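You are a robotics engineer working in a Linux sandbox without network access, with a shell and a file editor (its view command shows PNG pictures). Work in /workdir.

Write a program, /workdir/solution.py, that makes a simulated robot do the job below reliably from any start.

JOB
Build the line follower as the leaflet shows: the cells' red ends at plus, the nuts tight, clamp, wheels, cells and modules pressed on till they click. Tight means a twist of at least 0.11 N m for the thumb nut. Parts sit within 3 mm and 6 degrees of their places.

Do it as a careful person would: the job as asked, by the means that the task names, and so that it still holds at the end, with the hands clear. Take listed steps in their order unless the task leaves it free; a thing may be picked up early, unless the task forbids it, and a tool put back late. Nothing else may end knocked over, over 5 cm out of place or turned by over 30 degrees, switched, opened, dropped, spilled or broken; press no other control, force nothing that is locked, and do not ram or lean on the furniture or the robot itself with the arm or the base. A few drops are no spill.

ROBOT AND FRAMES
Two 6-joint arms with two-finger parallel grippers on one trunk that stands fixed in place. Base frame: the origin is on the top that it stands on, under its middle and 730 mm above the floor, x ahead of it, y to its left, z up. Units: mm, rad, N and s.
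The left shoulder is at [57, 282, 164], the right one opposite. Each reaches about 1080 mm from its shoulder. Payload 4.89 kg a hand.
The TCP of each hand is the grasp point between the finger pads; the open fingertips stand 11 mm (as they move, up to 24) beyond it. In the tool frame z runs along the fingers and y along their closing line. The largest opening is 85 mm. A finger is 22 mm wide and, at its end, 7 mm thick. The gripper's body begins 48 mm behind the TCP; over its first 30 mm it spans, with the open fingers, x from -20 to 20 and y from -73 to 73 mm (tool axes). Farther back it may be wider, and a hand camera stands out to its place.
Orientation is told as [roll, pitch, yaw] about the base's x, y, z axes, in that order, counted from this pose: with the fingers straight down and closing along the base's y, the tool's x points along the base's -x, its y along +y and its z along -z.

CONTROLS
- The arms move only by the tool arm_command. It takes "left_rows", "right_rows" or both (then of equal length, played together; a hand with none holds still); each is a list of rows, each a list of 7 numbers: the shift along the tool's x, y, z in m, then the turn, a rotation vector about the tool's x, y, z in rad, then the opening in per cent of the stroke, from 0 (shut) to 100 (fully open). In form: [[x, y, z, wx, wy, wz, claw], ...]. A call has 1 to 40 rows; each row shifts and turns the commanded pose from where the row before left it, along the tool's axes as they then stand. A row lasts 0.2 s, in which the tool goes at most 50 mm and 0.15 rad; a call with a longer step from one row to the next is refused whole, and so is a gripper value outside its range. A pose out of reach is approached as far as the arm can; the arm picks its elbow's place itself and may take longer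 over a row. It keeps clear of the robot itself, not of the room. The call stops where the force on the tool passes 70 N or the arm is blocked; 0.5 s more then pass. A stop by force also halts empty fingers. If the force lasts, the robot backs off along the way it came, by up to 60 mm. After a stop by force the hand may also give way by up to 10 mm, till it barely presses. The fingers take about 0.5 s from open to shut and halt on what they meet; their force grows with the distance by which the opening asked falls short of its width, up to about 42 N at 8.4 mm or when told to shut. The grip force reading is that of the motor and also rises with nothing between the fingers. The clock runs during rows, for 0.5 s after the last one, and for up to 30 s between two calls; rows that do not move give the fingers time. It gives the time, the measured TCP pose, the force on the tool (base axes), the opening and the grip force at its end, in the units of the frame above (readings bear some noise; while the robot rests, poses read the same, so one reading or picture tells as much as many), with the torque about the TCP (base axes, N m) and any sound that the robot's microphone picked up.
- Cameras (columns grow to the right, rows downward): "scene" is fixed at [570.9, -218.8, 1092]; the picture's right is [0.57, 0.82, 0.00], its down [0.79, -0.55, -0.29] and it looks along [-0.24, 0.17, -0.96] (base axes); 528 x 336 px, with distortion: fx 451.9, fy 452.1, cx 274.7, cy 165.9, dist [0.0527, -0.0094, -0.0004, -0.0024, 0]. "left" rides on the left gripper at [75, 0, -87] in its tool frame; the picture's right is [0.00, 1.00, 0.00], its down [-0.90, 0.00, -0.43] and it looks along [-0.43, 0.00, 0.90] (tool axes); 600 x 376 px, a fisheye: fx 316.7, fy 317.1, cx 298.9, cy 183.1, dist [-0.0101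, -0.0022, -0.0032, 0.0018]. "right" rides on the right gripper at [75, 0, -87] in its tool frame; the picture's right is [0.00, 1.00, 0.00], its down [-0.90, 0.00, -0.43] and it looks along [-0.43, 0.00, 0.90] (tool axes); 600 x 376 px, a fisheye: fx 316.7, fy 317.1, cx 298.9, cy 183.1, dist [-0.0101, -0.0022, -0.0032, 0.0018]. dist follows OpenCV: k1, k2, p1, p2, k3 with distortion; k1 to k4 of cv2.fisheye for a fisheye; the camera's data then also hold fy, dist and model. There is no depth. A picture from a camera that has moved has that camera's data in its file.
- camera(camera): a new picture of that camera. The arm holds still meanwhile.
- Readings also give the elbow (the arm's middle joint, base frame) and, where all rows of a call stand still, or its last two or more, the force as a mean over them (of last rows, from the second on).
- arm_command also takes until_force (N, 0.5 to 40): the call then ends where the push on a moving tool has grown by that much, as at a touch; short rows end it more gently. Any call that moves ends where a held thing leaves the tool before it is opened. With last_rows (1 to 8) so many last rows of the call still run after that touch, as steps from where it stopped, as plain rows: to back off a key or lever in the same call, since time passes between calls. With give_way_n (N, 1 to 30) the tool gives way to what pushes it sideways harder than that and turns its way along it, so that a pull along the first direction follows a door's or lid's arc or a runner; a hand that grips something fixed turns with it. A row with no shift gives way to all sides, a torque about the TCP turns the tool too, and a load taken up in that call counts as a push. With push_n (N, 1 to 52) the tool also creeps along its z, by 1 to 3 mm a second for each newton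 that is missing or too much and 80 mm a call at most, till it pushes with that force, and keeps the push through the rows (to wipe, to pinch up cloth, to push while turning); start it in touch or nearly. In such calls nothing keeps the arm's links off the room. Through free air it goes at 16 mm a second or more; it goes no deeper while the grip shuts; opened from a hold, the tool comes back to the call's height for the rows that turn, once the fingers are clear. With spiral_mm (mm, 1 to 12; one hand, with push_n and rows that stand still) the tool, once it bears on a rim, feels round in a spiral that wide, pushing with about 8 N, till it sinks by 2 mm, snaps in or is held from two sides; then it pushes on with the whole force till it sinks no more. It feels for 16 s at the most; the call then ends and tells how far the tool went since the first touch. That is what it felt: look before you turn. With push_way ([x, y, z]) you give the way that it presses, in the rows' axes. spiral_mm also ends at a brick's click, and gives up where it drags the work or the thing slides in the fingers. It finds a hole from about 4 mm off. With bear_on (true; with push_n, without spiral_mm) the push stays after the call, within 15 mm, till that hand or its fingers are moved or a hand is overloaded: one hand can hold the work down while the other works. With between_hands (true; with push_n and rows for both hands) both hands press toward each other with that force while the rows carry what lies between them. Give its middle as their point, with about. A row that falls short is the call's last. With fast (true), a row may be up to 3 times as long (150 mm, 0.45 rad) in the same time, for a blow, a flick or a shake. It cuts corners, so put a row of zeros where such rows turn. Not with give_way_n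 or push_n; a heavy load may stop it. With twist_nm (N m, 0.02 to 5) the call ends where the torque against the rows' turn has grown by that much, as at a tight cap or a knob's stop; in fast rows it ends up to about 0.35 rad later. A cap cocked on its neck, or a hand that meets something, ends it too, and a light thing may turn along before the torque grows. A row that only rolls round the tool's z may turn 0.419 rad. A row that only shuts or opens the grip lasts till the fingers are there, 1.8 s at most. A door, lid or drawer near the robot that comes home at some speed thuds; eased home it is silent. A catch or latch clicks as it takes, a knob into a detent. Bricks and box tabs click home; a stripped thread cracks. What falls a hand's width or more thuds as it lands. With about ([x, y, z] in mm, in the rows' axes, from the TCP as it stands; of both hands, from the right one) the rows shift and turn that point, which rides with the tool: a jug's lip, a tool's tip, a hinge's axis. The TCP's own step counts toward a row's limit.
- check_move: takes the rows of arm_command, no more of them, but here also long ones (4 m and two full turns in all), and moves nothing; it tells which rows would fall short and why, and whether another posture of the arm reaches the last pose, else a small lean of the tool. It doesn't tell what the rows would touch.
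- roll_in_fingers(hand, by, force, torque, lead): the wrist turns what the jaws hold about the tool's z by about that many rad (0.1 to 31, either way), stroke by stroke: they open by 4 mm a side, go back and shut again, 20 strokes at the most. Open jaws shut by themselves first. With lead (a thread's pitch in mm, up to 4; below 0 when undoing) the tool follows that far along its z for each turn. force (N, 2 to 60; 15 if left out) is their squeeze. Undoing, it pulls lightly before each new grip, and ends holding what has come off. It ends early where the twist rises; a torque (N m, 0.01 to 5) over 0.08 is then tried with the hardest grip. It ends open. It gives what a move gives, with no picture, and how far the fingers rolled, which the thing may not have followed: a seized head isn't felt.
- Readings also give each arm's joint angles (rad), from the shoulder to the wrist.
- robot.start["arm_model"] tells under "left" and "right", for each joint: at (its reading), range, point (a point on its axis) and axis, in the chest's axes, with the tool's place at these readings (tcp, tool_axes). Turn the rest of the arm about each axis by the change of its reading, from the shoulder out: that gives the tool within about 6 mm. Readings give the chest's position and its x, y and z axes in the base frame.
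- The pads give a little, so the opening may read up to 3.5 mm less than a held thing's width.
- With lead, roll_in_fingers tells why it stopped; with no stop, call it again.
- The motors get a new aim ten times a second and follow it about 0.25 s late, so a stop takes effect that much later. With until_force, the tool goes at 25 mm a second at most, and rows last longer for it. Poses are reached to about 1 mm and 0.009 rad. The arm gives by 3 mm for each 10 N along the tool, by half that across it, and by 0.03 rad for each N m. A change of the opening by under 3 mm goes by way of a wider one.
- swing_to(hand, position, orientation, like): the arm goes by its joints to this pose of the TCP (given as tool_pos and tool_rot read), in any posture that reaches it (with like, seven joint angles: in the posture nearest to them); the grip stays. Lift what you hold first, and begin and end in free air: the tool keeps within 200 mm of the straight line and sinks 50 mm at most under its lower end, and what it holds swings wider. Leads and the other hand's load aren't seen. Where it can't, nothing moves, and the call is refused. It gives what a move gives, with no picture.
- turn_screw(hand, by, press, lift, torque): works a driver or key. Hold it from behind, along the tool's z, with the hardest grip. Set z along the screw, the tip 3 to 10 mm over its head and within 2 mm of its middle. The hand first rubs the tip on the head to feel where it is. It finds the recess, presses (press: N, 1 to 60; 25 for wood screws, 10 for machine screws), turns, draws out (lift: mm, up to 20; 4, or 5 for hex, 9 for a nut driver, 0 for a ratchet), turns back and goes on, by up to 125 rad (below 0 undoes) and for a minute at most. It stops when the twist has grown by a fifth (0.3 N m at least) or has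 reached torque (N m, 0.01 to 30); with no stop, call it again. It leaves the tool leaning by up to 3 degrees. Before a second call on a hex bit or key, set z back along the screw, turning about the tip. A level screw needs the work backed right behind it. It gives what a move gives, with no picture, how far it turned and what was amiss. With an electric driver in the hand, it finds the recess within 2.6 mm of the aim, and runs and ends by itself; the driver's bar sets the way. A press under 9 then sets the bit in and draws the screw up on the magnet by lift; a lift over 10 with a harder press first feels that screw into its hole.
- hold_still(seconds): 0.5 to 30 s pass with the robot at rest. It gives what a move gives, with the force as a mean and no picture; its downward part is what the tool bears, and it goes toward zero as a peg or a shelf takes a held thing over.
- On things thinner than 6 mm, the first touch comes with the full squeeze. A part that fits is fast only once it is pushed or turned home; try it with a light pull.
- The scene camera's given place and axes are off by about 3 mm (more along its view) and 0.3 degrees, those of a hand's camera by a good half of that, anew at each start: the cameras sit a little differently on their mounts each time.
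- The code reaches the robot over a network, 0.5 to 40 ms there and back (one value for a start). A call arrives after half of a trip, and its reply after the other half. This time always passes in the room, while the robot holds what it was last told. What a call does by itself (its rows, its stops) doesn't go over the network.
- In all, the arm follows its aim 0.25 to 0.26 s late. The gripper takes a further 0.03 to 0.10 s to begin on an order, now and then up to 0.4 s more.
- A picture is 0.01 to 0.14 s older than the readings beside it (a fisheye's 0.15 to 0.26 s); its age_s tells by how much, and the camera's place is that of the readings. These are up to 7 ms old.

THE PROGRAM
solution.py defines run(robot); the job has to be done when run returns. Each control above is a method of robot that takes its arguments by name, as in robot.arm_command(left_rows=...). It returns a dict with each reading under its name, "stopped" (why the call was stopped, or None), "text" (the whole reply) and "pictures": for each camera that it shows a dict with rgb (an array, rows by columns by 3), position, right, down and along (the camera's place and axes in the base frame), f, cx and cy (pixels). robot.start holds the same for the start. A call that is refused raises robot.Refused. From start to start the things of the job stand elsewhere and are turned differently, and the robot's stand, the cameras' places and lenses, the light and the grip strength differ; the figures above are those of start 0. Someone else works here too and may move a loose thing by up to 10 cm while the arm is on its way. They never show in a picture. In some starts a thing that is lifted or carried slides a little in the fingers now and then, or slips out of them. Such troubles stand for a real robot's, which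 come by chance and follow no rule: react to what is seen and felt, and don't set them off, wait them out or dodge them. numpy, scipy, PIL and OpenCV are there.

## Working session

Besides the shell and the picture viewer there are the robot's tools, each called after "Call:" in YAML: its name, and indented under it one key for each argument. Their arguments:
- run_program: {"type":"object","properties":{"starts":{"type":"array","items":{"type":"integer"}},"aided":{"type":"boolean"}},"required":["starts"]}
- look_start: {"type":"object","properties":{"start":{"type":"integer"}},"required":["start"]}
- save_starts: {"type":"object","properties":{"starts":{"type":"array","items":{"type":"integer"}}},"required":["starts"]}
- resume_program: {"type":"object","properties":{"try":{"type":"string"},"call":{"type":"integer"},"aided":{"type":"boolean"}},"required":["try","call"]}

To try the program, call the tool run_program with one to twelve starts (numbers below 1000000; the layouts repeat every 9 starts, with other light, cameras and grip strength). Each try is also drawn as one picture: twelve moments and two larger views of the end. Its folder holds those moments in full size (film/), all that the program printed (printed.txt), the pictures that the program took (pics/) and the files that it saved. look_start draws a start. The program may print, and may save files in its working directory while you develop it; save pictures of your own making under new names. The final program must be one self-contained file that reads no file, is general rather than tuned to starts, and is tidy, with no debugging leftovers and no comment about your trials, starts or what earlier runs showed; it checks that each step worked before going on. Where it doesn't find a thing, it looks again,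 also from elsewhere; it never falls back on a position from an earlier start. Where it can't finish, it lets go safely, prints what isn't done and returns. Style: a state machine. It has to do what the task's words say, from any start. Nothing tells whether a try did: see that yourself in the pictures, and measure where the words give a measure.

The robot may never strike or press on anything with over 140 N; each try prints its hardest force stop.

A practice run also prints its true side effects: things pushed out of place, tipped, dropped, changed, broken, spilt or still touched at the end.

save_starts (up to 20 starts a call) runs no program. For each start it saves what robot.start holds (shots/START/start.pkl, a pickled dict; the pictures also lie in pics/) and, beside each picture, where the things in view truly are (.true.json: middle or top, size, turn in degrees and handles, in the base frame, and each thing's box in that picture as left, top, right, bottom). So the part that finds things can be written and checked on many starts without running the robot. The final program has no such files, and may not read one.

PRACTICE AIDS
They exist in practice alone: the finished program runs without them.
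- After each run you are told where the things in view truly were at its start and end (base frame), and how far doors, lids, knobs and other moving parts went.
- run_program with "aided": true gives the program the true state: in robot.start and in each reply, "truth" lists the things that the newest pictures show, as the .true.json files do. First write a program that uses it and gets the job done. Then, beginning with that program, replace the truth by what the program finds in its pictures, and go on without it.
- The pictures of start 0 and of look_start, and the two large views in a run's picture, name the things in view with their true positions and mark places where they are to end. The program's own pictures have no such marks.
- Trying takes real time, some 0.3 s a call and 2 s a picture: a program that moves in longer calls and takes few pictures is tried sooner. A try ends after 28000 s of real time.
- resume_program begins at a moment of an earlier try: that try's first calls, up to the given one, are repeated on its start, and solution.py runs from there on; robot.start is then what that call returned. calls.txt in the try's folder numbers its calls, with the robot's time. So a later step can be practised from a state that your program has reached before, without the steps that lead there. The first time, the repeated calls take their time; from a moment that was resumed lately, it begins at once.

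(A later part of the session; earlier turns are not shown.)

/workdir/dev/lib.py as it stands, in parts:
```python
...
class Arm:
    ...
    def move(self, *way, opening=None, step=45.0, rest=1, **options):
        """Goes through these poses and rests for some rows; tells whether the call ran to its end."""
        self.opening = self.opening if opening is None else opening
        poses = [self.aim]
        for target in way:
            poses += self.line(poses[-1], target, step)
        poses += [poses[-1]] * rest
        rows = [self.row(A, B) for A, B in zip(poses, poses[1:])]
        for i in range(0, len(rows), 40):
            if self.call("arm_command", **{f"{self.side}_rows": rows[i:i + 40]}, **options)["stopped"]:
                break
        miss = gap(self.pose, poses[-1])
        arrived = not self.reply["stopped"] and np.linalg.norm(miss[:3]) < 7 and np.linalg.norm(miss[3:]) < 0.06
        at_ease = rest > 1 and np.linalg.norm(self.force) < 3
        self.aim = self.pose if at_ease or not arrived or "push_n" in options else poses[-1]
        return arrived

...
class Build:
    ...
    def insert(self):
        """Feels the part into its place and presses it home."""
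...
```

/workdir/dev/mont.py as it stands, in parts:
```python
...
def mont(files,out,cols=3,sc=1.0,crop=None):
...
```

Call:
run_program:
  starts: [112,113,114,115,116,117,118,119,120,121,122,123]

```text
start 112: the program ran to its end; ended at 1169 s after 691 calls; force stops 0; side effects: none; picture: runs/038_start112/film.png
truly, at the start (base frame, mm): drive motor middle [203.0, -171.0, 20.0], turned 135.0 degrees; drive motor middle [482.0, 108.0, 20.0], turned 135.0 degrees; top deck middle [81.0, -209.0, 17.0], turned 45.0 degrees; deck pillar middle [173.0, -350.0, 27.0], turned 45.0 degrees; deck pillar middle [210.0, -313.0, 27.0], turned 45.0 degrees; deck pillar middle [247.0, -276.0, 27.0], turned 45.0 degrees; deck pillar middle [284.0, -240.0, 27.0], turned 45.0 degrees; motor clamp middle [468.0, 281.0, 14.0], turned 45.0 degrees; drive wheel middle [125.0, -100.0, 37.0], turned 135.0 degrees; drive wheel middle [411.0, 186.0, 37.0], turned 135.0 degrees; robot cell middle [508.0, 242.0, 18.0], turned 45.0 degrees; robot cell middle [547.0, 203.0, 18.0], turned -135.0 degrees; line sensor middle [336.0, -187.0, 15.0], turned 45.0 degrees; thumb nut middle [562.0, 18.0, 16.0], turned 45.0 degrees; thumb nut middle [599.0, 54.0, 16.0], turned 45.0 degrees; thumb nut middle [636.0, 91.0, 16.0], turned 45.0 degrees
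truly, at the end (base frame, mm): drive motor middle [279.0, -24.0, 39.0], turned 135.0 degrees; drive motor middle [335.0, 32.0, 39.0], turned 135.0 degrees; top deck middle [328.0, -18.0, 71.0], turned 45.0 degrees; deck pillar middle [404.0, -46.0, 46.0], turned 65.0 degrees; deck pillar middle [356.0, -94.0, 46.0], turned 23.0 degrees; motor clamp middle [307.0, 3.0, 56.0], turned 45.0 degrees; drive wheel middle [253.0, -22.0, 39.0], turned 135.0 degrees; drive wheel middle [333.0, 58.0, 39.0], turned 135.0 degrees; robot cell middle [344.0, -33.0, 39.0], turned 45.0 degrees; robot cell middle [366.0, -55.0, 39.0], turned 45.0 degrees; line sensor middle [398.0, -87.0, 34.0], turned 45.0 degrees; thumb nut middle [357.0, -94.0, 75.0], turned 8.0 degrees; thumb nut middle [300.0, 59.0, 75.0], turned 26.0 degrees; thumb nut middle [405.0, -46.0, 75.0], turned 11.0 degrees; thumb nut middle [252.0, 11.0, 75.0], turned 42.0 degrees; robot controller middle [328.0, -18.0, 79.0], turned 45.0 degrees
The line follower is built.

start 113: the program ran to its end; ended at 1189 s after 684 calls; force stops 0; side effects: none; picture: runs/038_start113/film.png
truly, at the start (base frame, mm): drive motor middle [274.0, -100.0, 20.0], turned 135.0 degrees; drive motor middle [553.0, 179.0, 20.0], turned 135.0 degrees; top deck middle [152.0, -138.0, 17.0], turned 45.0 degrees; deck pillar middle [244.0, -279.0, 27.0], turned 45.0 degrees; deck pillar middle [281.0, -243.0, 27.0], turned 45.0 degrees; deck pillar middle [317.0, -206.0, 27.0], turned 45.0 degrees; deck pillar middle [354.0, -169.0, 27.0], turned 45.0 degrees; motor clamp middle [539.0, 352.0, 14.0], turned 45.0 degrees; drive wheel middle [196.0, -30.0, 37.0], turned 135.0 degrees; drive wheel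 middle [482.0, 257.0, 37.0], turned 135.0 degrees; robot cell middle [578.0, 313.0, 18.0], turned 45.0 degrees; robot cell middle [617.0, 274.0, 18.0], turned -135.0 degrees; line sensor middle [407.0, -117.0, 15.0], turned 45.0 degrees; thumb nut middle [633.0, 88.0, 16.0], turned 45.0 degrees; thumb nut middle [670.0, 125.0, 16.0], turned 45.0 degrees; thumb nut middle [706.0, 162.0, 16.0], turned 45.0 degrees
truly, at the end (base frame, mm): drive motor middle [350.0, 48.0, 39.0], turned 135.0 degrees; drive motor middle [405.0, 103.0, 39.0], turned 135.0 degrees; top deck middle [399.0, 53.0, 71.0], turned 45.0 degrees; deck pillar middle [476.0, 26.0, 46.0], turned 69.0 degrees; deck pillar middle [427.0, -23.0, 46.0], turned 64.0 degrees; deck pillar middle [371.0, 129.0, 46.0], turned 41.0 degrees; motor clamp middle [378.0, 75.0, 56.0], turned 45.0 degrees; drive wheel middle [324.0, 50.0, 39.0], turned 134.0 degrees; drive wheel middle [404.0, 129.0, 39.0], turned 135.0 degrees; robot cell middle [415.0, 38.0, 40.0], turned 45.0 degrees; robot cell middle [437.0, 16.0, 39.0], turned 45.0 degrees; line sensor middle [469.0, -16.0, 34.0], turned 45.0 degrees; thumb nut middle [323.0, 82.0, 75.0], turned 44.0 degrees; thumb nut middle [371.0, 130.0, 75.0], turned 34.0 degrees; thumb nut middle [476.0, 25.0, 75.0], turned 15.0 degrees; thumb nut middle [428.0, -23.0, 75.0], turned 19.0 degrees
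carry: the pillar slipped out
The line follower is built.

start 114: the program ran to its end; ended at 1192 s after 717 calls; force stops 0; side effects: none; picture: runs/038_start114/film.png
truly, at the start (base frame, mm): drive motor middle [203.0, -171.0, 20.0], turned 135.0 degrees; drive motor middle [482.0, 108.0, 20.0], turned 135.0 degrees; top deck middle [81.0, -209.0, 17.0], turned 45.0 degrees; deck pillar middle [173.0, -350.0, 27.0], turned 45.0 degrees; deck pillar middle [210.0, -313.0, 27.0], turned 45.0 degrees; deck pillar middle [247.0, -276.0, 27.0], turned 45.0 degrees; deck pillar middle [284.0, -240.0, 27.0], turned 45.0 degrees; motor clamp middle [468.0, 281.0, 14.0], turned 45.0 degrees; drive wheel middle [125.0, -100.0, 37.0], turned 135.0 degrees; drive wheel middle [411.0, 186.0, 37.0], turned 135.0 degrees; robot cell middle [508.0, 242.0, 18.0], turned 45.0 degrees; robot cell middle [547.0, 203.0, 18.0], turned -135.0 degrees; line sensor middle [336.0, -187.0, 15.0], turned 45.0 degrees; thumb nut middle [562.0, 18.0, 16.0], turned 45.0 degrees; thumb nut middle [599.0, 54.0, 16.0], turned 45.0 degrees; thumb nut middle [636.0, 91.0, 16.0], turned 45.0 degrees
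truly, at the end (base frame, mm): drive motor middle [279.0, -24.0, 39.0], turned 135.0 degrees; drive motor middle [335.0, 32.0, 39.0], turned 135.0 degrees; top deck middle [328.0, -17.0, 71.0], turned 46.0 degrees; deck pillar middle [405.0, -46.0, 46.0], turned 52.0 degrees; deck pillar middle [357.0, -94.0, 46.0], turned 22.0 degrees; motor clamp middle [307.0, 4.0, 56.0], turned 45.0 degrees; drive wheel middle [253.0, -22.0, 39.0], turned 135.0 degrees; drive wheel middle [333.0, 58.0, 39.0], turned 135.0 degrees; robot cell middle [344.0, -33.0, 39.0], turned 45.0 degrees; robot cell middle [366.0, -55.0, 39.0], turned 45.0 degrees; line sensor middle [398.0, -87.0, 34.0], turned 45.0 degrees; thumb nut middle [252.0, 11.0, 75.0], turned 46.0 degrees; thumb nut middle [357.0, -94.0, 75.0], turned 4.0 degrees; thumb nut middle [300.0, 59.0, 75.0], turned 31.0 degrees; thumb nut middle [405.0, -46.0, 75.0], turned 17.0 degrees; robot controller middle [328.0, -17.0, 79.0], turned 45.0 degrees
The line follower is built.

start 115: the program ran to its end; ended at 1157 s after 684 calls; force stops 0; side effects: none; picture: runs/038_start115/film.png
truly, at the start (base frame, mm): drive motor middle [203.0, -171.0, 20.0], turned 135.0 degrees; drive motor middle [482.0, 108.0, 20.0], turned 135.0 degrees; top deck middle [81.0, -209.0, 17.0], turned 45.0 degrees; deck pillar middle [173.0, -350.0, 27.0], turned 45.0 degrees; deck pillar middle [210.0, -313.0, 27.0], turned 45.0 degrees; deck pillar middle [247.0, -276.0, 27.0], turned 45.0 degrees; deck pillar middle [284.0, -240.0, 27.0], turned 45.0 degrees; motor clamp middle [468.0, 281.0, 14.0], turned 45.0 degrees; drive wheel middle [125.0, -100.0, 37.0], turned 135.0 degrees; drive wheel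 middle [411.0, 186.0, 37.0], turned 135.0 degrees; robot cell middle [508.0, 242.0, 18.0], turned 45.0 degrees; robot cell middle [547.0, 203.0, 18.0], turned -135.0 degrees; line sensor middle [336.0, -187.0, 15.0], turned 45.0 degrees; thumb nut middle [562.0, 18.0, 16.0], turned 45.0 degrees; thumb nut middle [599.0, 54.0, 16.0], turned 45.0 degrees; thumb nut middle [636.0, 91.0, 16.0], turned 45.0 degrees
truly, at the end (base frame, mm): drive motor middle [279.0, -25.0, 39.0], turned 135.0 degrees; drive motor middle [334.0, 32.0, 39.0], turned 135.0 degrees; top deck middle [329.0, -18.0, 71.0], turned 45.0 degrees; deck pillar middle [404.0, -46.0, 46.0], turned 73.0 degrees; deck pillar middle [357.0, -94.0, 46.0], turned 42.0 degrees; motor clamp middle [307.0, 3.0, 56.0], turned 45.0 degrees; drive wheel middle [253.0, -23.0, 39.0], turned 135.0 degrees; drive wheel middle [333.0, 57.0, 39.0], turned 135.0 degrees; robot cell middle [344.0, -34.0, 40.0], turned 45.0 degrees; robot cell middle [366.0, -55.0, 40.0], turned 45.0 degrees; line sensor middle [398.0, -87.0, 34.0], turned 45.0 degrees; thumb nut middle [357.0, -94.0, 75.0], turned -13.0 degrees; thumb nut middle [252.0, 10.0, 75.0], turned 47.0 degrees; thumb nut middle [300.0, 58.0, 75.0], turned 32.0 degrees; thumb nut middle [405.0, -46.0, 75.0], turned 2.0 degrees; robot controller middle [329.0, -18.0, 79.0], turned 46.0 degrees
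The line follower is built.

start 116: the program ran to its end; ended at 1111 s after 663 calls; force stops 0; side effects: none; picture: runs/038_start116/film.png
truly, at the start (base frame, mm): drive motor middle [203.0, -171.0, 20.0], turned 135.0 degrees; drive motor middle [482.0, 108.0, 20.0], turned 135.0 degrees; top deck middle [81.0, -209.0, 17.0], turned 45.0 degrees; deck pillar middle [173.0, -350.0, 27.0], turned 45.0 degrees; deck pillar middle [210.0, -313.0, 27.0], turned 45.0 degrees; deck pillar middle [247.0, -276.0, 27.0], turned 45.0 degrees; deck pillar middle [284.0, -240.0, 27.0], turned 45.0 degrees; motor clamp middle [468.0, 281.0, 14.0], turned 45.0 degrees; drive wheel middle [125.0, -100.0, 37.0], turned 135.0 degrees; drive wheel middle [411.0, 186.0, 37.0], turned 135.0 degrees; robot cell middle [508.0, 242.0, 18.0], turned 45.0 degrees; robot cell middle [547.0, 203.0, 18.0], turned -135.0 degrees; line sensor middle [336.0, -187.0, 15.0], turned 45.0 degrees; thumb nut middle [562.0, 18.0, 16.0], turned 45.0 degrees; thumb nut middle [599.0, 54.0, 16.0], turned 45.0 degrees; thumb nut middle [636.0, 91.0, 16.0], turned 45.0 degrees
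truly, at the end (base frame, mm): drive motor middle [279.0, -24.0, 39.0], turned 135.0 degrees; drive motor middle [334.0, 32.0, 39.0], turned 135.0 degrees; top deck middle [328.0, -18.0, 71.0], turned 46.0 degrees; deck pillar middle [405.0, -45.0, 46.0], turned 58.0 degrees; deck pillar middle [357.0, -94.0, 46.0], turned 23.0 degrees; deck pillar middle [299.0, 58.0, 46.0], turned -156.0 degrees; motor clamp middle [307.0, 3.0, 56.0], turned 45.0 degrees; drive wheel middle [253.0, -23.0, 39.0], turned 135.0 degrees; drive wheel middle [332.0, 57.0, 39.0], turned 136.0 degrees; robot cell middle [344.0, -33.0, 40.0], turned 45.0 degrees; robot cell middle [366.0, -55.0, 39.0], turned 46.0 degrees; line sensor middle [398.0, -87.0, 34.0], turned 46.0 degrees; thumb nut middle [357.0, -94.0, 75.0], turned 10.0 degrees; thumb nut middle [300.0, 58.0, 75.0], turned 30.0 degrees; thumb nut middle [252.0, 10.0, 75.0], turned 42.0 degrees; thumb nut middle [405.0, -46.0, 75.0], turned 10.0 degrees
grasp: the motor is not between the fingers
The line follower is built.

start 117: the program ran to its end; ended at 1134 s after 656 calls; force stops 0; side effects: none; picture: runs/038_start117/film.png
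truly, at the start (base frame, mm): drive motor middle [203.0, -171.0, 20.0], turned 135.0 degrees; drive motor middle [482.0, 108.0, 20.0], turned 135.0 degrees; top deck middle [81.0, -209.0, 17.0], turned 45.0 degrees; deck pillar middle [173.0, -350.0, 27.0], turned 45.0 degrees; deck pillar middle [210.0, -313.0, 27.0], turned 45.0 degrees; deck pillar middle [247.0, -276.0, 27.0], turned 45.0 degrees; deck pillar middle [284.0, -240.0, 27.0], turned 45.0 degrees; motor clamp middle [468.0, 281.0, 14.0], turned 45.0 degrees; drive wheel middle [125.0, -100.0, 37.0], turned 135.0 degrees; drive wheel middle [411.0, 186.0, 37.0], turned 135.0 degrees; robot cell middle [508.0, 242.0, 18.0], turned 45.0 degrees; robot cell middle [547.0, 203.0, 18.0], turned -135.0 degrees; line sensor middle [336.0, -187.0, 15.0], turned 45.0 degrees; thumb nut middle [562.0, 18.0, 16.0], turned 45.0 degrees; thumb nut middle [599.0, 54.0, 16.0], turned 45.0 degrees; thumb nut middle [636.0, 91.0, 16.0], turned 45.0 degrees
truly, at the end (base frame, mm): drive motor middle [279.0, -25.0, 39.0], turned 136.0 degrees; drive motor middle [335.0, 32.0, 39.0], turned 136.0 degrees; top deck middle [328.0, -18.0, 71.0], turned 45.0 degrees; deck pillar middle [405.0, -45.0, 46.0], turned 72.0 degrees; deck pillar middle [357.0, -94.0, 46.0], turned 25.0 degrees; motor clamp middle [307.0, 3.0, 56.0], turned 46.0 degrees; drive wheel middle [253.0, -23.0, 39.0], turned 135.0 degrees; drive wheel middle [332.0, 57.0, 39.0], turned 136.0 degrees; robot cell middle [344.0, -33.0, 39.0], turned 45.0 degrees; robot cell middle [366.0, -55.0, 39.0], turned 46.0 degrees; line sensor middle [399.0, -86.0, 34.0], turned 46.0 degrees; thumb nut middle [252.0, 10.0, 75.0], turned 40.0 degrees; thumb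 nut middle [358.0, -94.0, 75.0], turned 15.0 degrees; thumb nut middle [299.0, 58.0, 75.0], turned 37.0 degrees; thumb nut middle [405.0, -45.0, 75.0], turned 20.0 degrees; robot controller middle [328.0, -18.0, 79.0], turned 45.0 degrees
The line follower is built.

start 118: the program ran to its end; ended at 1146 s after 678 calls; force stops 0; side effects: none; picture: runs/038_start118/film.png
truly, at the start (base frame, mm): drive motor middle [203.0, -171.0, 20.0], turned 135.0 degrees; drive motor middle [482.0, 108.0, 20.0], turned 135.0 degrees; top deck middle [81.0, -209.0, 17.0], turned 45.0 degrees; deck pillar middle [173.0, -350.0, 27.0], turned 45.0 degrees; deck pillar middle [210.0, -313.0, 27.0], turned 45.0 degrees; deck pillar middle [247.0, -276.0, 27.0], turned 45.0 degrees; deck pillar middle [284.0, -240.0, 27.0], turned 45.0 degrees; motor clamp middle [468.0, 281.0, 14.0], turned 45.0 degrees; drive wheel middle [125.0, -100.0, 37.0], turned 135.0 degrees; drive wheel middle [411.0, 186.0, 37.0], turned 135.0 degrees; robot cell middle [508.0, 242.0, 18.0], turned 45.0 degrees; robot cell middle [547.0, 203.0, 18.0], turned -135.0 degrees; line sensor middle [336.0, -187.0, 15.0], turned 45.0 degrees; thumb nut middle [562.0, 18.0, 16.0], turned 45.0 degrees; thumb nut middle [599.0, 54.0, 16.0], turned 45.0 degrees; thumb nut middle [636.0, 91.0, 16.0], turned 45.0 degrees
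truly, at the end (base frame, mm): drive motor middle [279.0, -24.0, 39.0], turned 136.0 degrees; drive motor middle [334.0, 31.0, 39.0], turned 135.0 degrees; top deck middle [329.0, -17.0, 71.0], turned 45.0 degrees; deck pillar middle [405.0, -45.0, 46.0], turned 51.0 degrees; deck pillar middle [357.0, -94.0, 46.0], turned 44.0 degrees; deck pillar middle [300.0, 58.0, 46.0], turned -158.0 degrees; motor clamp middle [307.0, 3.0, 56.0], turned 45.0 degrees; drive wheel middle [254.0, -23.0, 39.0], turned 136.0 degrees; drive wheel middle [332.0, 57.0, 39.0], turned 135.0 degrees; robot cell middle [344.0, -33.0, 40.0], turned 46.0 degrees; robot cell middle [366.0, -55.0, 39.0], turned 46.0 degrees; line sensor middle [398.0, -87.0, 34.0], turned 46.0 degrees; thumb nut middle [300.0, 58.0, 75.0], turned 34.0 degrees; thumb nut middle [357.0, -94.0, 75.0], turned 3.0 degrees; thumb nut middle [405.0, -46.0, 75.0], turned 13.0 degrees; thumb nut middle [252.0, 10.0, 75.0], turned 37.0 degrees
The line follower is built.

start 119: the program ran to its end; ended at 1446 s after 851 calls; force stops 0; side effects: none; picture: runs/038_start119/film.png
truly, at the start (base frame, mm): drive motor middle [274.0, -100.0, 20.0], turned 135.0 degrees; drive motor middle [553.0, 179.0, 20.0], turned 135.0 degrees; top deck middle [152.0, -138.0, 17.0], turned 45.0 degrees; deck pillar middle [244.0, -279.0, 27.0], turned 45.0 degrees; deck pillar middle [281.0, -243.0, 27.0], turned 45.0 degrees; deck pillar middle [317.0, -206.0, 27.0], turned 45.0 degrees; deck pillar middle [354.0, -169.0, 27.0], turned 45.0 degrees; motor clamp middle [539.0, 352.0, 14.0], turned 45.0 degrees; drive wheel middle [196.0, -30.0, 37.0], turned 135.0 degrees; drive wheel middle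 [482.0, 257.0, 37.0], turned 135.0 degrees; robot cell middle [578.0, 313.0, 18.0], turned 45.0 degrees; robot cell middle [617.0, 274.0, 18.0], turned -135.0 degrees; line sensor middle [407.0, -117.0, 15.0], turned 45.0 degrees; thumb nut middle [633.0, 88.0, 16.0], turned 45.0 degrees; thumb nut middle [670.0, 125.0, 16.0], turned 45.0 degrees; thumb nut middle [706.0, 162.0, 16.0], turned 45.0 degrees
truly, at the end (base frame, mm): drive motor middle [350.0, 46.0, 39.0], turned 135.0 degrees; drive motor middle [406.0, 102.0, 39.0], turned 135.0 degrees; top deck middle [399.0, 52.0, 71.0], turned 45.0 degrees; deck pillar middle [475.0, 25.0, 46.0], turned 44.0 degrees; deck pillar middle [428.0, -23.0, 46.0], turned 41.0 degrees; deck pillar middle [323.0, 81.0, 46.0], turned 73.0 degrees; deck pillar middle [371.0, 129.0, 46.0], turned 44.0 degrees; motor clamp middle [378.0, 74.0, 56.0], turned 45.0 degrees; drive wheel middle [324.0, 48.0, 39.0], turned 135.0 degrees; drive wheel middle [404.0, 128.0, 39.0], turned 135.0 degrees; robot cell middle [415.0, 37.0, 40.0], turned 45.0 degrees; robot cell middle [437.0, 15.0, 39.0], turned 45.0 degrees; line sensor middle [469.0, -16.0, 34.0], turned 45.0 degrees; thumb nut middle [323.0, 81.0, 75.0], turned 48.0 degrees; thumb nut middle [476.0, 25.0, 75.0], turned 41.0 degrees; thumb nut middle [371.0, 129.0, 75.0], turned 41.0 degrees
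carry: the motor slipped out
carry: the cell slipped out
insert: the cell does not go into its place
insert: the cell met something short of its place
carry: the cell slipped out
The line follower is built.

start 120: the program ran to its end; ended at 1101 s after 643 calls; force stops 0; side effects: none; picture: runs/038_start120/film.png
truly, at the start (base frame, mm): drive motor middle [203.0, -171.0, 20.0], turned 135.0 degrees; drive motor middle [482.0, 108.0, 20.0], turned 135.0 degrees; top deck middle [81.0, -209.0, 17.0], turned 45.0 degrees; deck pillar middle [173.0, -350.0, 27.0], turned 45.0 degrees; deck pillar middle [210.0, -313.0, 27.0], turned 45.0 degrees; deck pillar middle [247.0, -276.0, 27.0], turned 45.0 degrees; deck pillar middle [284.0, -240.0, 27.0], turned 45.0 degrees; motor clamp middle [468.0, 281.0, 14.0], turned 45.0 degrees; drive wheel middle [125.0, -100.0, 37.0], turned 135.0 degrees; drive wheel middle [411.0, 186.0, 37.0], turned 135.0 degrees; robot cell middle [508.0, 242.0, 18.0], turned 45.0 degrees; robot cell middle [547.0, 203.0, 18.0], turned -135.0 degrees; line sensor middle [336.0, -187.0, 15.0], turned 45.0 degrees; thumb nut middle [562.0, 18.0, 16.0], turned 45.0 degrees; thumb nut middle [599.0, 54.0, 16.0], turned 45.0 degrees; thumb nut middle [636.0, 91.0, 16.0], turned 45.0 degrees
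truly, at the end (base frame, mm): drive motor middle [279.0, -24.0, 39.0], turned 135.0 degrees; drive motor middle [335.0, 32.0, 39.0], turned 136.0 degrees; top deck middle [329.0, -18.0, 71.0], turned 45.0 degrees; deck pillar middle [405.0, -46.0, 46.0], turned 63.0 degrees; deck pillar middle [357.0, -94.0, 46.0], turned 24.0 degrees; motor clamp middle [307.0, 3.0, 56.0], turned 45.0 degrees; drive wheel middle [253.0, -23.0, 39.0], turned 135.0 degrees; drive wheel middle [332.0, 57.0, 39.0], turned 136.0 degrees; robot cell middle [344.0, -33.0, 39.0], turned 46.0 degrees; robot cell middle [367.0, -55.0, 39.0], turned 46.0 degrees; line sensor middle [399.0, -86.0, 34.0], turned 46.0 degrees; thumb nut middle [358.0, -94.0, 75.0], turned 1.0 degrees; thumb nut middle [252.0, 10.0, 75.0], turned 98.0 degrees; thumb nut middle [300.0, 58.0, 75.0], turned 21.0 degrees; thumb nut middle [405.0, -45.0, 75.0], turned 12.0 degrees; robot controller middle [329.0, -18.0, 79.0], turned 45.0 degrees
grasp: the thumb nut is not between the fingers
The line follower is built.

start 121: the program ran to its end; ended at 1088 s after 629 calls; force stops 0; side effects: none; picture: runs/038_start121/film.png
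truly, at the start (base frame, mm): drive motor middle [203.0, -171.0, 20.0], turned 135.0 degrees; drive motor middle [482.0, 108.0, 20.0], turned 135.0 degrees; top deck middle [81.0, -209.0, 17.0], turned 45.0 degrees; deck pillar middle [173.0, -350.0, 27.0], turned 45.0 degrees; deck pillar middle [210.0, -313.0, 27.0], turned 45.0 degrees; deck pillar middle [247.0, -276.0, 27.0], turned 45.0 degrees; deck pillar middle [284.0, -240.0, 27.0], turned 45.0 degrees; motor clamp middle [468.0, 281.0, 14.0], turned 45.0 degrees; drive wheel middle [125.0, -100.0, 37.0], turned 135.0 degrees; drive wheel middle [411.0, 186.0, 37.0], turned 135.0 degrees; robot cell middle [508.0, 242.0, 18.0], turned 45.0 degrees; robot cell middle [547.0, 203.0, 18.0], turned -135.0 degrees; line sensor middle [336.0, -187.0, 15.0], turned 45.0 degrees; thumb nut middle [562.0, 18.0, 16.0], turned 45.0 degrees; thumb nut middle [599.0, 54.0, 16.0], turned 45.0 degrees; thumb nut middle [636.0, 91.0, 16.0], turned 45.0 degrees
truly, at the end (base frame, mm): drive motor middle [279.0, -24.0, 39.0], turned 135.0 degrees; drive motor middle [334.0, 32.0, 39.0], turned 135.0 degrees; top deck middle [328.0, -18.0, 71.0], turned 45.0 degrees; deck pillar middle [405.0, -46.0, 46.0], turned 51.0 degrees; deck pillar middle [357.0, -94.0, 46.0], turned 42.0 degrees; motor clamp middle [307.0, 4.0, 56.0], turned 45.0 degrees; drive wheel middle [253.0, -22.0, 39.0], turned 135.0 degrees; drive wheel middle [333.0, 58.0, 39.0], turned 135.0 degrees; robot cell middle [344.0, -33.0, 39.0], turned 45.0 degrees; robot cell middle [366.0, -55.0, 39.0], turned 45.0 degrees; line sensor middle [398.0, -87.0, 34.0], turned 45.0 degrees; thumb nut middle [252.0, 10.0, 75.0], turned 30.0 degrees; thumb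 nut middle [405.0, -46.0, 75.0], turned 17.0 degrees; thumb nut middle [357.0, -94.0, 75.0], turned 11.0 degrees; thumb nut middle [300.0, 59.0, 75.0], turned 42.0 degrees; robot controller middle [328.0, -18.0, 79.0], turned 45.0 degrees
The line follower is built.

start 122: the program ran to its end; ended at 1102 s after 641 calls; force stops 0; side effects: none; picture: runs/038_start122/film.png
truly, at the start (base frame, mm): drive motor middle [274.0, -100.0, 20.0], turned 135.0 degrees; drive motor middle [553.0, 179.0, 20.0], turned 135.0 degrees; top deck middle [152.0, -138.0, 17.0], turned 45.0 degrees; deck pillar middle [244.0, -279.0, 27.0], turned 45.0 degrees; deck pillar middle [281.0, -243.0, 27.0], turned 45.0 degrees; deck pillar middle [317.0, -206.0, 27.0], turned 45.0 degrees; deck pillar middle [354.0, -169.0, 27.0], turned 45.0 degrees; motor clamp middle [539.0, 352.0, 14.0], turned 45.0 degrees; drive wheel middle [196.0, -30.0, 37.0], turned 135.0 degrees; drive wheel middle [482.0, 257.0, 37.0], turned 135.0 degrees; robot cell middle [578.0, 313.0, 18.0], turned 45.0 degrees; robot cell middle [617.0, 274.0, 18.0], turned -135.0 degrees; line sensor middle [407.0, -117.0, 15.0], turned 45.0 degrees; thumb nut middle [633.0, 88.0, 16.0], turned 45.0 degrees; thumb nut middle [670.0, 125.0, 16.0], turned 45.0 degrees; thumb nut middle [706.0, 162.0, 16.0], turned 45.0 degrees
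truly, at the end (base frame, mm): drive motor middle [349.0, 46.0, 39.0], turned 135.0 degrees; drive motor middle [405.0, 102.0, 39.0], turned 135.0 degrees; top deck middle [399.0, 53.0, 71.0], turned 45.0 degrees; deck pillar middle [475.0, 25.0, 46.0], turned 46.0 degrees; deck pillar middle [428.0, -23.0, 46.0], turned 66.0 degrees; deck pillar middle [323.0, 80.0, 46.0], turned 73.0 degrees; deck pillar middle [370.0, 129.0, 46.0], turned 45.0 degrees; motor clamp middle [378.0, 74.0, 56.0], turned 45.0 degrees; drive wheel middle [323.0, 48.0, 39.0], turned 135.0 degrees; drive wheel middle [403.0, 128.0, 39.0], turned 135.0 degrees; robot cell middle [415.0, 37.0, 39.0], turned 45.0 degrees; robot cell middle [437.0, 16.0, 40.0], turned 45.0 degrees; line sensor middle [469.0, -16.0, 34.0], turned 45.0 degrees; thumb nut middle [323.0, 81.0, 75.0], turned 45.0 degrees; thumb nut middle [476.0, 25.0, 75.0], turned 9.0 degrees; thumb nut middle [370.0, 129.0, 75.0], turned 27.0 degrees
The line follower is built.

start 123: the program ran to its end; ended at 1214 s after 721 calls; force stops 0; side effects: none; picture: runs/038_start123/film.png
truly, at the start (base frame, mm): drive motor middle [203.0, -171.0, 20.0], turned 135.0 degrees; drive motor middle [482.0, 108.0, 20.0], turned 135.0 degrees; top deck middle [81.0, -209.0, 17.0], turned 45.0 degrees; deck pillar middle [173.0, -350.0, 27.0], turned 45.0 degrees; deck pillar middle [210.0, -313.0, 27.0], turned 45.0 degrees; deck pillar middle [247.0, -276.0, 27.0], turned 45.0 degrees; deck pillar middle [284.0, -240.0, 27.0], turned 45.0 degrees; motor clamp middle [468.0, 281.0, 14.0], turned 45.0 degrees; drive wheel middle [125.0, -100.0, 37.0], turned 135.0 degrees; drive wheel middle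 [411.0, 186.0, 37.0], turned 135.0 degrees; robot cell middle [508.0, 242.0, 18.0], turned 45.0 degrees; robot cell middle [547.0, 203.0, 18.0], turned -135.0 degrees; line sensor middle [336.0, -187.0, 15.0], turned 45.0 degrees; thumb nut middle [562.0, 18.0, 16.0], turned 45.0 degrees; thumb nut middle [599.0, 54.0, 16.0], turned 45.0 degrees; thumb nut middle [636.0, 91.0, 16.0], turned 45.0 degrees
truly, at the end (base frame, mm): drive motor middle [279.0, -24.0, 39.0], turned 135.0 degrees; drive motor middle [335.0, 32.0, 39.0], turned 135.0 degrees; top deck middle [328.0, -17.0, 71.0], turned 45.0 degrees; deck pillar middle [404.0, -46.0, 46.0], turned 66.0 degrees; deck pillar middle [357.0, -94.0, 46.0], turned 28.0 degrees; motor clamp middle [307.0, 4.0, 56.0], turned 45.0 degrees; drive wheel middle [253.0, -22.0, 39.0], turned 135.0 degrees; drive wheel middle [333.0, 58.0, 39.0], turned 135.0 degrees; robot cell middle [344.0, -33.0, 40.0], turned 45.0 degrees; robot cell middle [366.0, -55.0, 39.0], turned 45.0 degrees; line sensor middle [398.0, -87.0, 34.0], turned 45.0 degrees; thumb nut middle [252.0, 11.0, 75.0], turned 103.0 degrees; thumb nut middle [405.0, -46.0, 75.0], turned 20.0 degrees; thumb nut middle [357.0, -94.0, 75.0], turned 11.0 degrees; thumb nut middle [300.0, 59.0, 75.0], turned 151.0 degrees; robot controller middle [328.0, -17.0, 79.0], turned 45.0 degrees
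grasp: the thumb nut is not between the fingers
carry: the thumb nut slipped out
The line follower is built.
```

```bash
cd /workdir; cp solution.py dev/solution_v2.py; cat dev/ends.py; python dev/ends.py 38
```

```text
import sys,glob,re,numpy as np
from PIL import Image,ImageDraw
run=int(sys.argv[1]); D=sorted(glob.glob('/workdir/runs/%03d_start*'%run)); W,H=380,376
im=Image.new('RGB',(W*4,H*((len(D)+3)//4)))
for i,d in enumerate(D):
    P=sorted(glob.glob(d+'/pics/*_right.png'),key=lambda p:int(re.findall(r'(\d+)_right',p)[0]))
    t=Image.open(P[-1]).convert('RGB').crop((110,0,490,376)); ImageDraw.Draw(t).text((4,4),d.split('start')[-1],fill=(255,255,0)); im.paste(t,(i%4*W,i//4*H))
im.save('/workdir/v/ends.png')
```

View /workdir/v/ends.png

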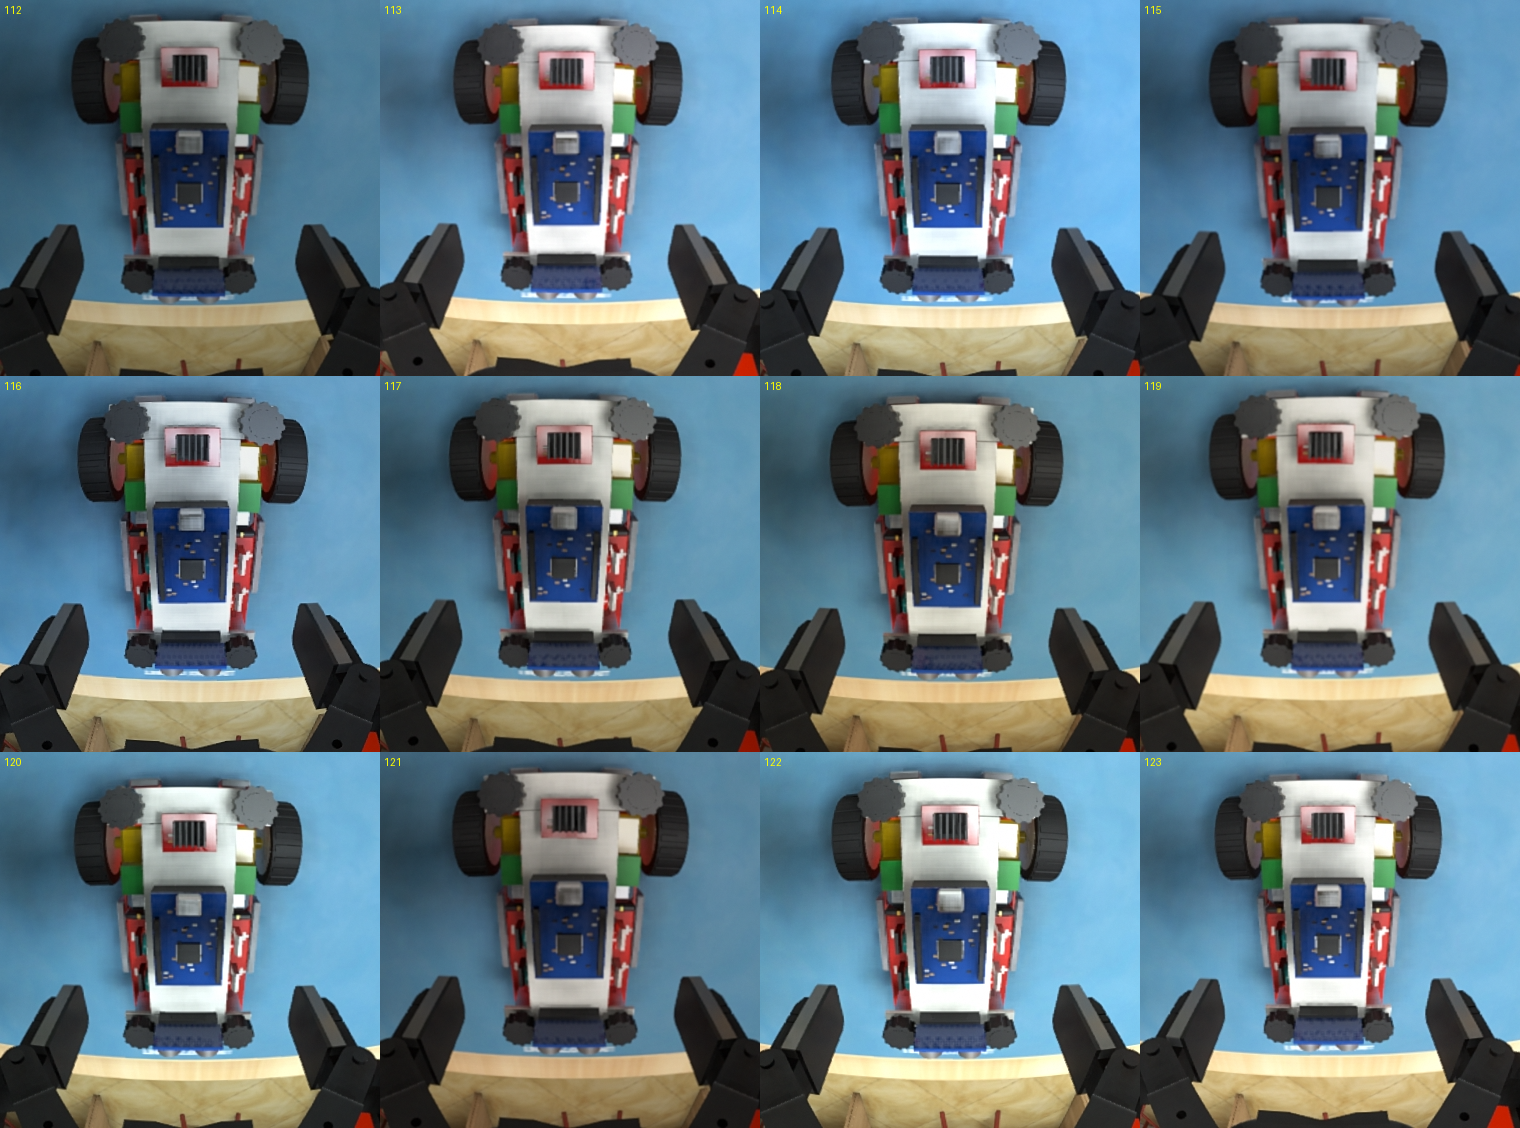

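```bash
cd /workdir; cat dev/mont.py; ls runs/038_start119/pics | grep png | wc -l; ls runs/038_start119/pics | grep png | sed -n 1,100p | tr '\n' ' ' | sed 's/_right.png//g'; echo; grep -n camera runs/038_start119/calls.txt | awk '{print $1":"$2}' | cut -d: -f2,3 | sed -n 40,100p | tr '\n' ' '
```

```text
import sys,glob,cv2,numpy as np
def mont(files,out,cols=3,sc=1.0,crop=None):
    ims=[]
    for f in files:
        im=cv2.imread(f)
        if crop: im=im[crop[1]:crop[3],crop[0]:crop[2]]
        if sc!=1: im=cv2.resize(im,None,fx=sc,fy=sc,interpolation=cv2.INTER_CUBIC if sc>1 else cv2.INTER_AREA)
        im=np.ascontiguousarray(im)
        cv2.putText(im,f.split('/')[-1][:-4],(3,14),0,0.5,(255,0,255),1); ims.append(im)
    H=max(i.shape[0] for i in ims);W=max(i.shape[1] for i in ims)
    ims=[cv2.copyMakeBorder(i,0,H-i.shape[0],0,W-i.shape[1],0) for i in ims]
    while len(ims)%cols: ims.append(np.zeros_like(ims[0]))
    cv2.imwrite(out,np.vstack([np.hstack(ims[i:i+cols]) for i in range(0,len(ims),cols)]))
def pics(run,cam='*'):
    d=glob.glob(f'/workdir/runs/{run:03d}_*')[0]
    return [f for f in sorted(glob.glob(d+f'/pics/*_{cam}.png')) if not f.split('/')[-1].startswith('000')]
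140
000_left.png 000 000_scene.png 002_scene.png 006 009 013 016 020 023 027 031 034 038 041 045 048 052 054 060 064 079 081 087 097 101 104 108 111 114 119 123 137 139 145 148 159 161 168 171 184 187 192 195 209 211 213 220 223 236 238 244 252 255 259 262 265 268 274 277 292 295 299 302 305 311 314 327 339 350 362 366 382 385 388 391 394 399 402 413 416 421 429 432 435 438 442 444 448 451 464 466 470 473 485 487 492 495 508 510 
164:224.7 167:228.5 179:243.9 181:248.0 183:250.1 189:256.9 192:260.8 204:276.0 206:280.8 211:286.5 219:295.9 222:298.1 225:302.9 228:307.7 231:312.6 233:330.6 239:337.9 242:343.7 256:361.1 259:366.0 262:370.9 265:375.7 267:393.5 273:400.7 276:406.5 288:422.5 299:437.4 310:452.1 321:469.8 325:476.0 340:496.5 343:501.4 346:506.2 349:511.1 351:527.5 356:533.6 359:540.4 370:554.7 372:559.8 377:565.8 385:575.1 388:578.3 391:583.2 394:588.0 397:592.9 399:605.6 403:610.3 406:617.2 418:633.1 420:637.2 424:641.8 427:647.0 438:664.4 440:668.5 445:674.5 448:679.9 460:698.5 462:703.8 467:709.7 470:714.8 482:733.4 
```

```bash
cd /workdir; python - <<'E'
import sys; sys.path.insert(0,'dev')
from mont import *
mont(['runs/038_start119/pics/%03d_right.png'%i for i in (238,244,252,268,274,277,305,311,314,327,339,350,362,366,382,399)],'v/m119.png',4,0.66)
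E
grep -n "" runs/038_start119/calls.txt | sed -n 273,360p | awk '{print $1,$2,$4}' | cut -d: -f2 | tr '\n' ';' | sed 's/ arm_command//g'
```

```text
273 400.7 camera;274 402.0;275 406.5;276 406.5 camera;277 408.4;278 409.5;279 410.6;280 411.8;281 412.9;282 415.4;283 416.7;284 417.9;285 419.2;286 420.9;287 422.4;288 422.5 camera;289 424.5;290 425.6;291 426.8;292 427.9;293 429.0;294 431.8;295 433.0;296 434.1;297 435.8;298 437.3;299 437.4 camera;300 439.5;301 440.6;302 441.8;303 442.9;304 444.0;305 446.5;306 447.6;307 448.8;308 450.5;309 452.1;310 452.1 camera;311 454.1;312 455.2;313 456.3;314 457.5;315 458.6;316 461.2;317 462.3;318 463.4;319 465.2;320 469.7;321 469.8 camera;322 471.5;323 472.4;324 476.0;325 476.0 camera;326 477.9;327 479.0;328 480.1;329 481.3;330 482.4;331 483.9;332 485.0;333 486.2;334 487.5;335 489.1;336 490.0;337 491.7;338 491.8 check_move;339 496.5;340 496.5 camera;341 496.6 check_move;342 501.4;343 501.4 camera;344 501.5 check_move;345 506.2;346 506.2 camera;347 506.3 check_move;348 511.1;349 511.1 camera;350 527.5;351 527.5 camera;352 529.2;353 531.3;354 532.4;355 533.5;356 533.6 camera;357 534.8;358 540.4;359 540.4 camera;360 542.4;
```

View /workdir/v/m119.png

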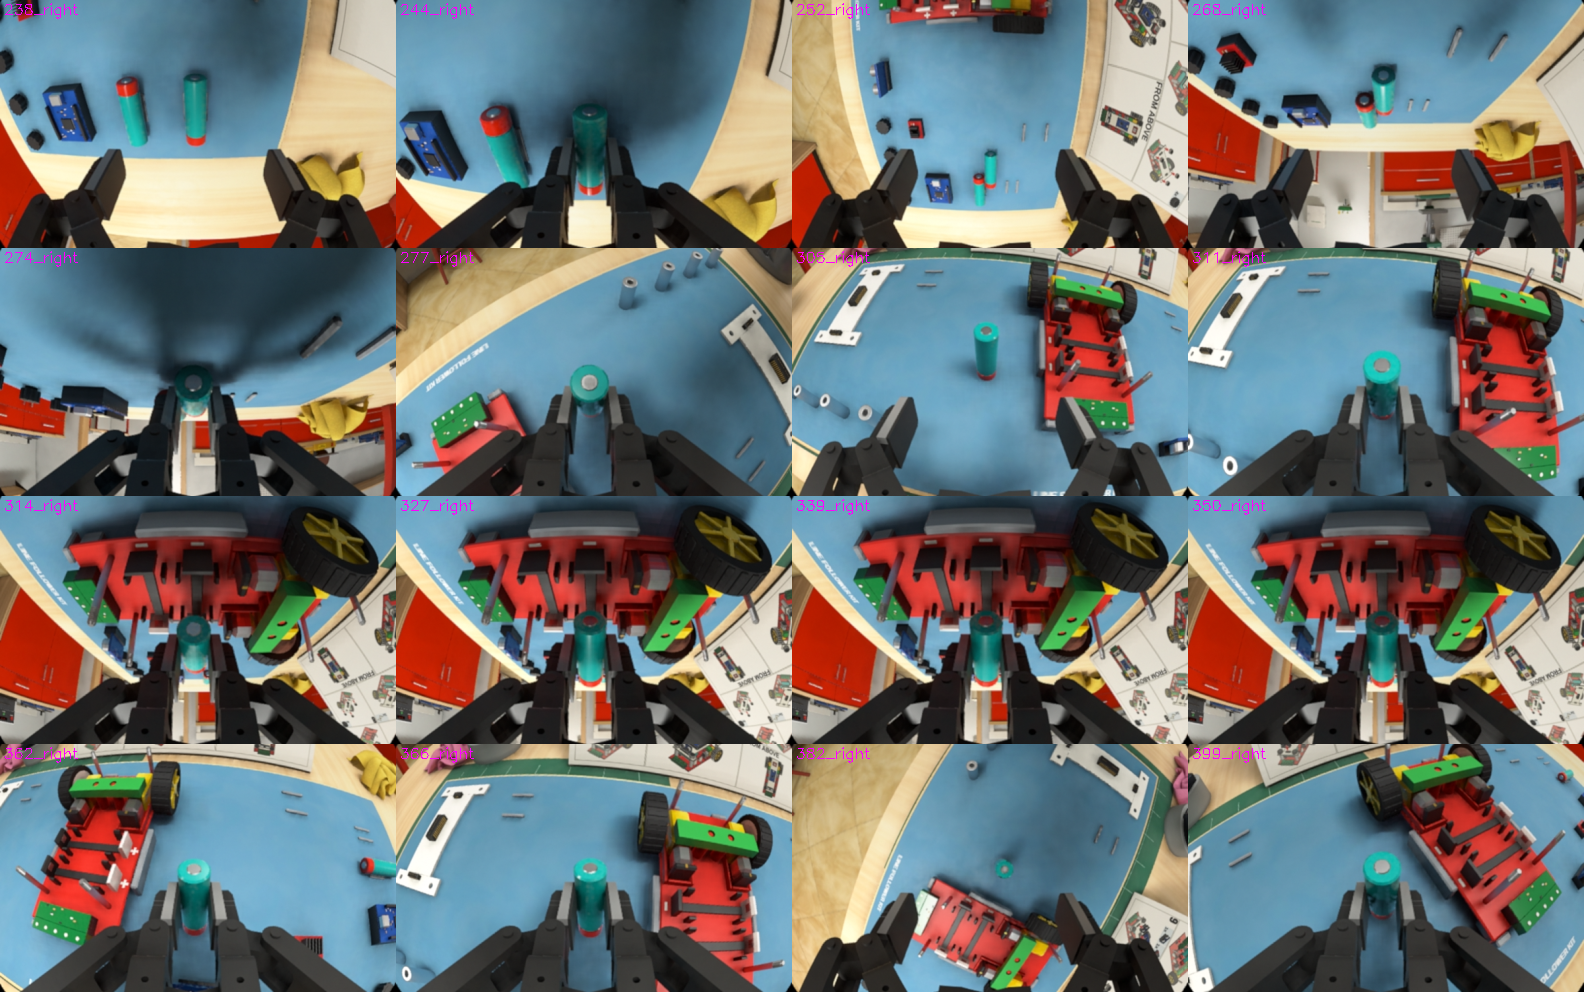

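```bash
cd /workdir; python - <<'E'
import sys,re; sys.path.insert(0,'dev')
from mont import *
out=[]
for s in (116,120,123):
    d='runs/038_start%d'%s
    L=[l.split() for l in open(d+'/calls.txt') if l[0].isdigit()]
    cams=[i for i,l in enumerate(L) if l[3]=='camera']
    P=sorted(glob.glob(d+'/pics/*.png'),key=lambda p:int(re.findall(r'(\d+)_[a-z]+\.png',p)[0]))[3:]
    # first camera after call 70 preceded by check_move
    k=next(j for j,i in enumerate(cams) if i>50 and L[i-2][3]=='check_move' and L[cams[j-1]-2][3]!='check_move')
    print(s,len(cams),len(P),L[cams[k]]); out+=P[k-1:k+1]
mont(out,'v/m120.png',2,0.9)
E
```

```text
Traceback (most recent call last):
  File "<stdin>", line 10, in <module>
StopIteration
```

View /workdir/v/m120.png

```text
The path /workdir/v/m120.png does not exist. Please provide a valid path.
```

```bash
cd /workdir; python - <<'E'
import sys,re; sys.path.insert(0,'dev')
from mont import *
out=[]
for s in (116,120,123):
    d='runs/038_start%d'%s
    L=[l.split() for l in open(d+'/calls.txt') if l[0].isdigit()]
    cams=[i for i,l in enumerate(L) if l[3]=='camera']
    P=sorted(glob.glob(d+'/pics/*.png'),key=lambda p:int(re.findall(r'(\d+)_[a-z]+\.png',p)[0]))[3:]
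    chk=[any(L[i][3]=='check_move' for i in range(a,b)) for a,b in zip([0]+cams,cams)]
    ks=[j for j in range(12,len(cams)) if chk[j] and not chk[j-1]]
    print(s,len(cams),len(P),ks)
    if ks: out+=P[ks[0]-1:ks[0]+1]
mont(out,'v/m120.png',2,0.9)
E
```

```text
116 100 100 [16]
120 100 100 [70]
123 107 107 [70, 81]
```

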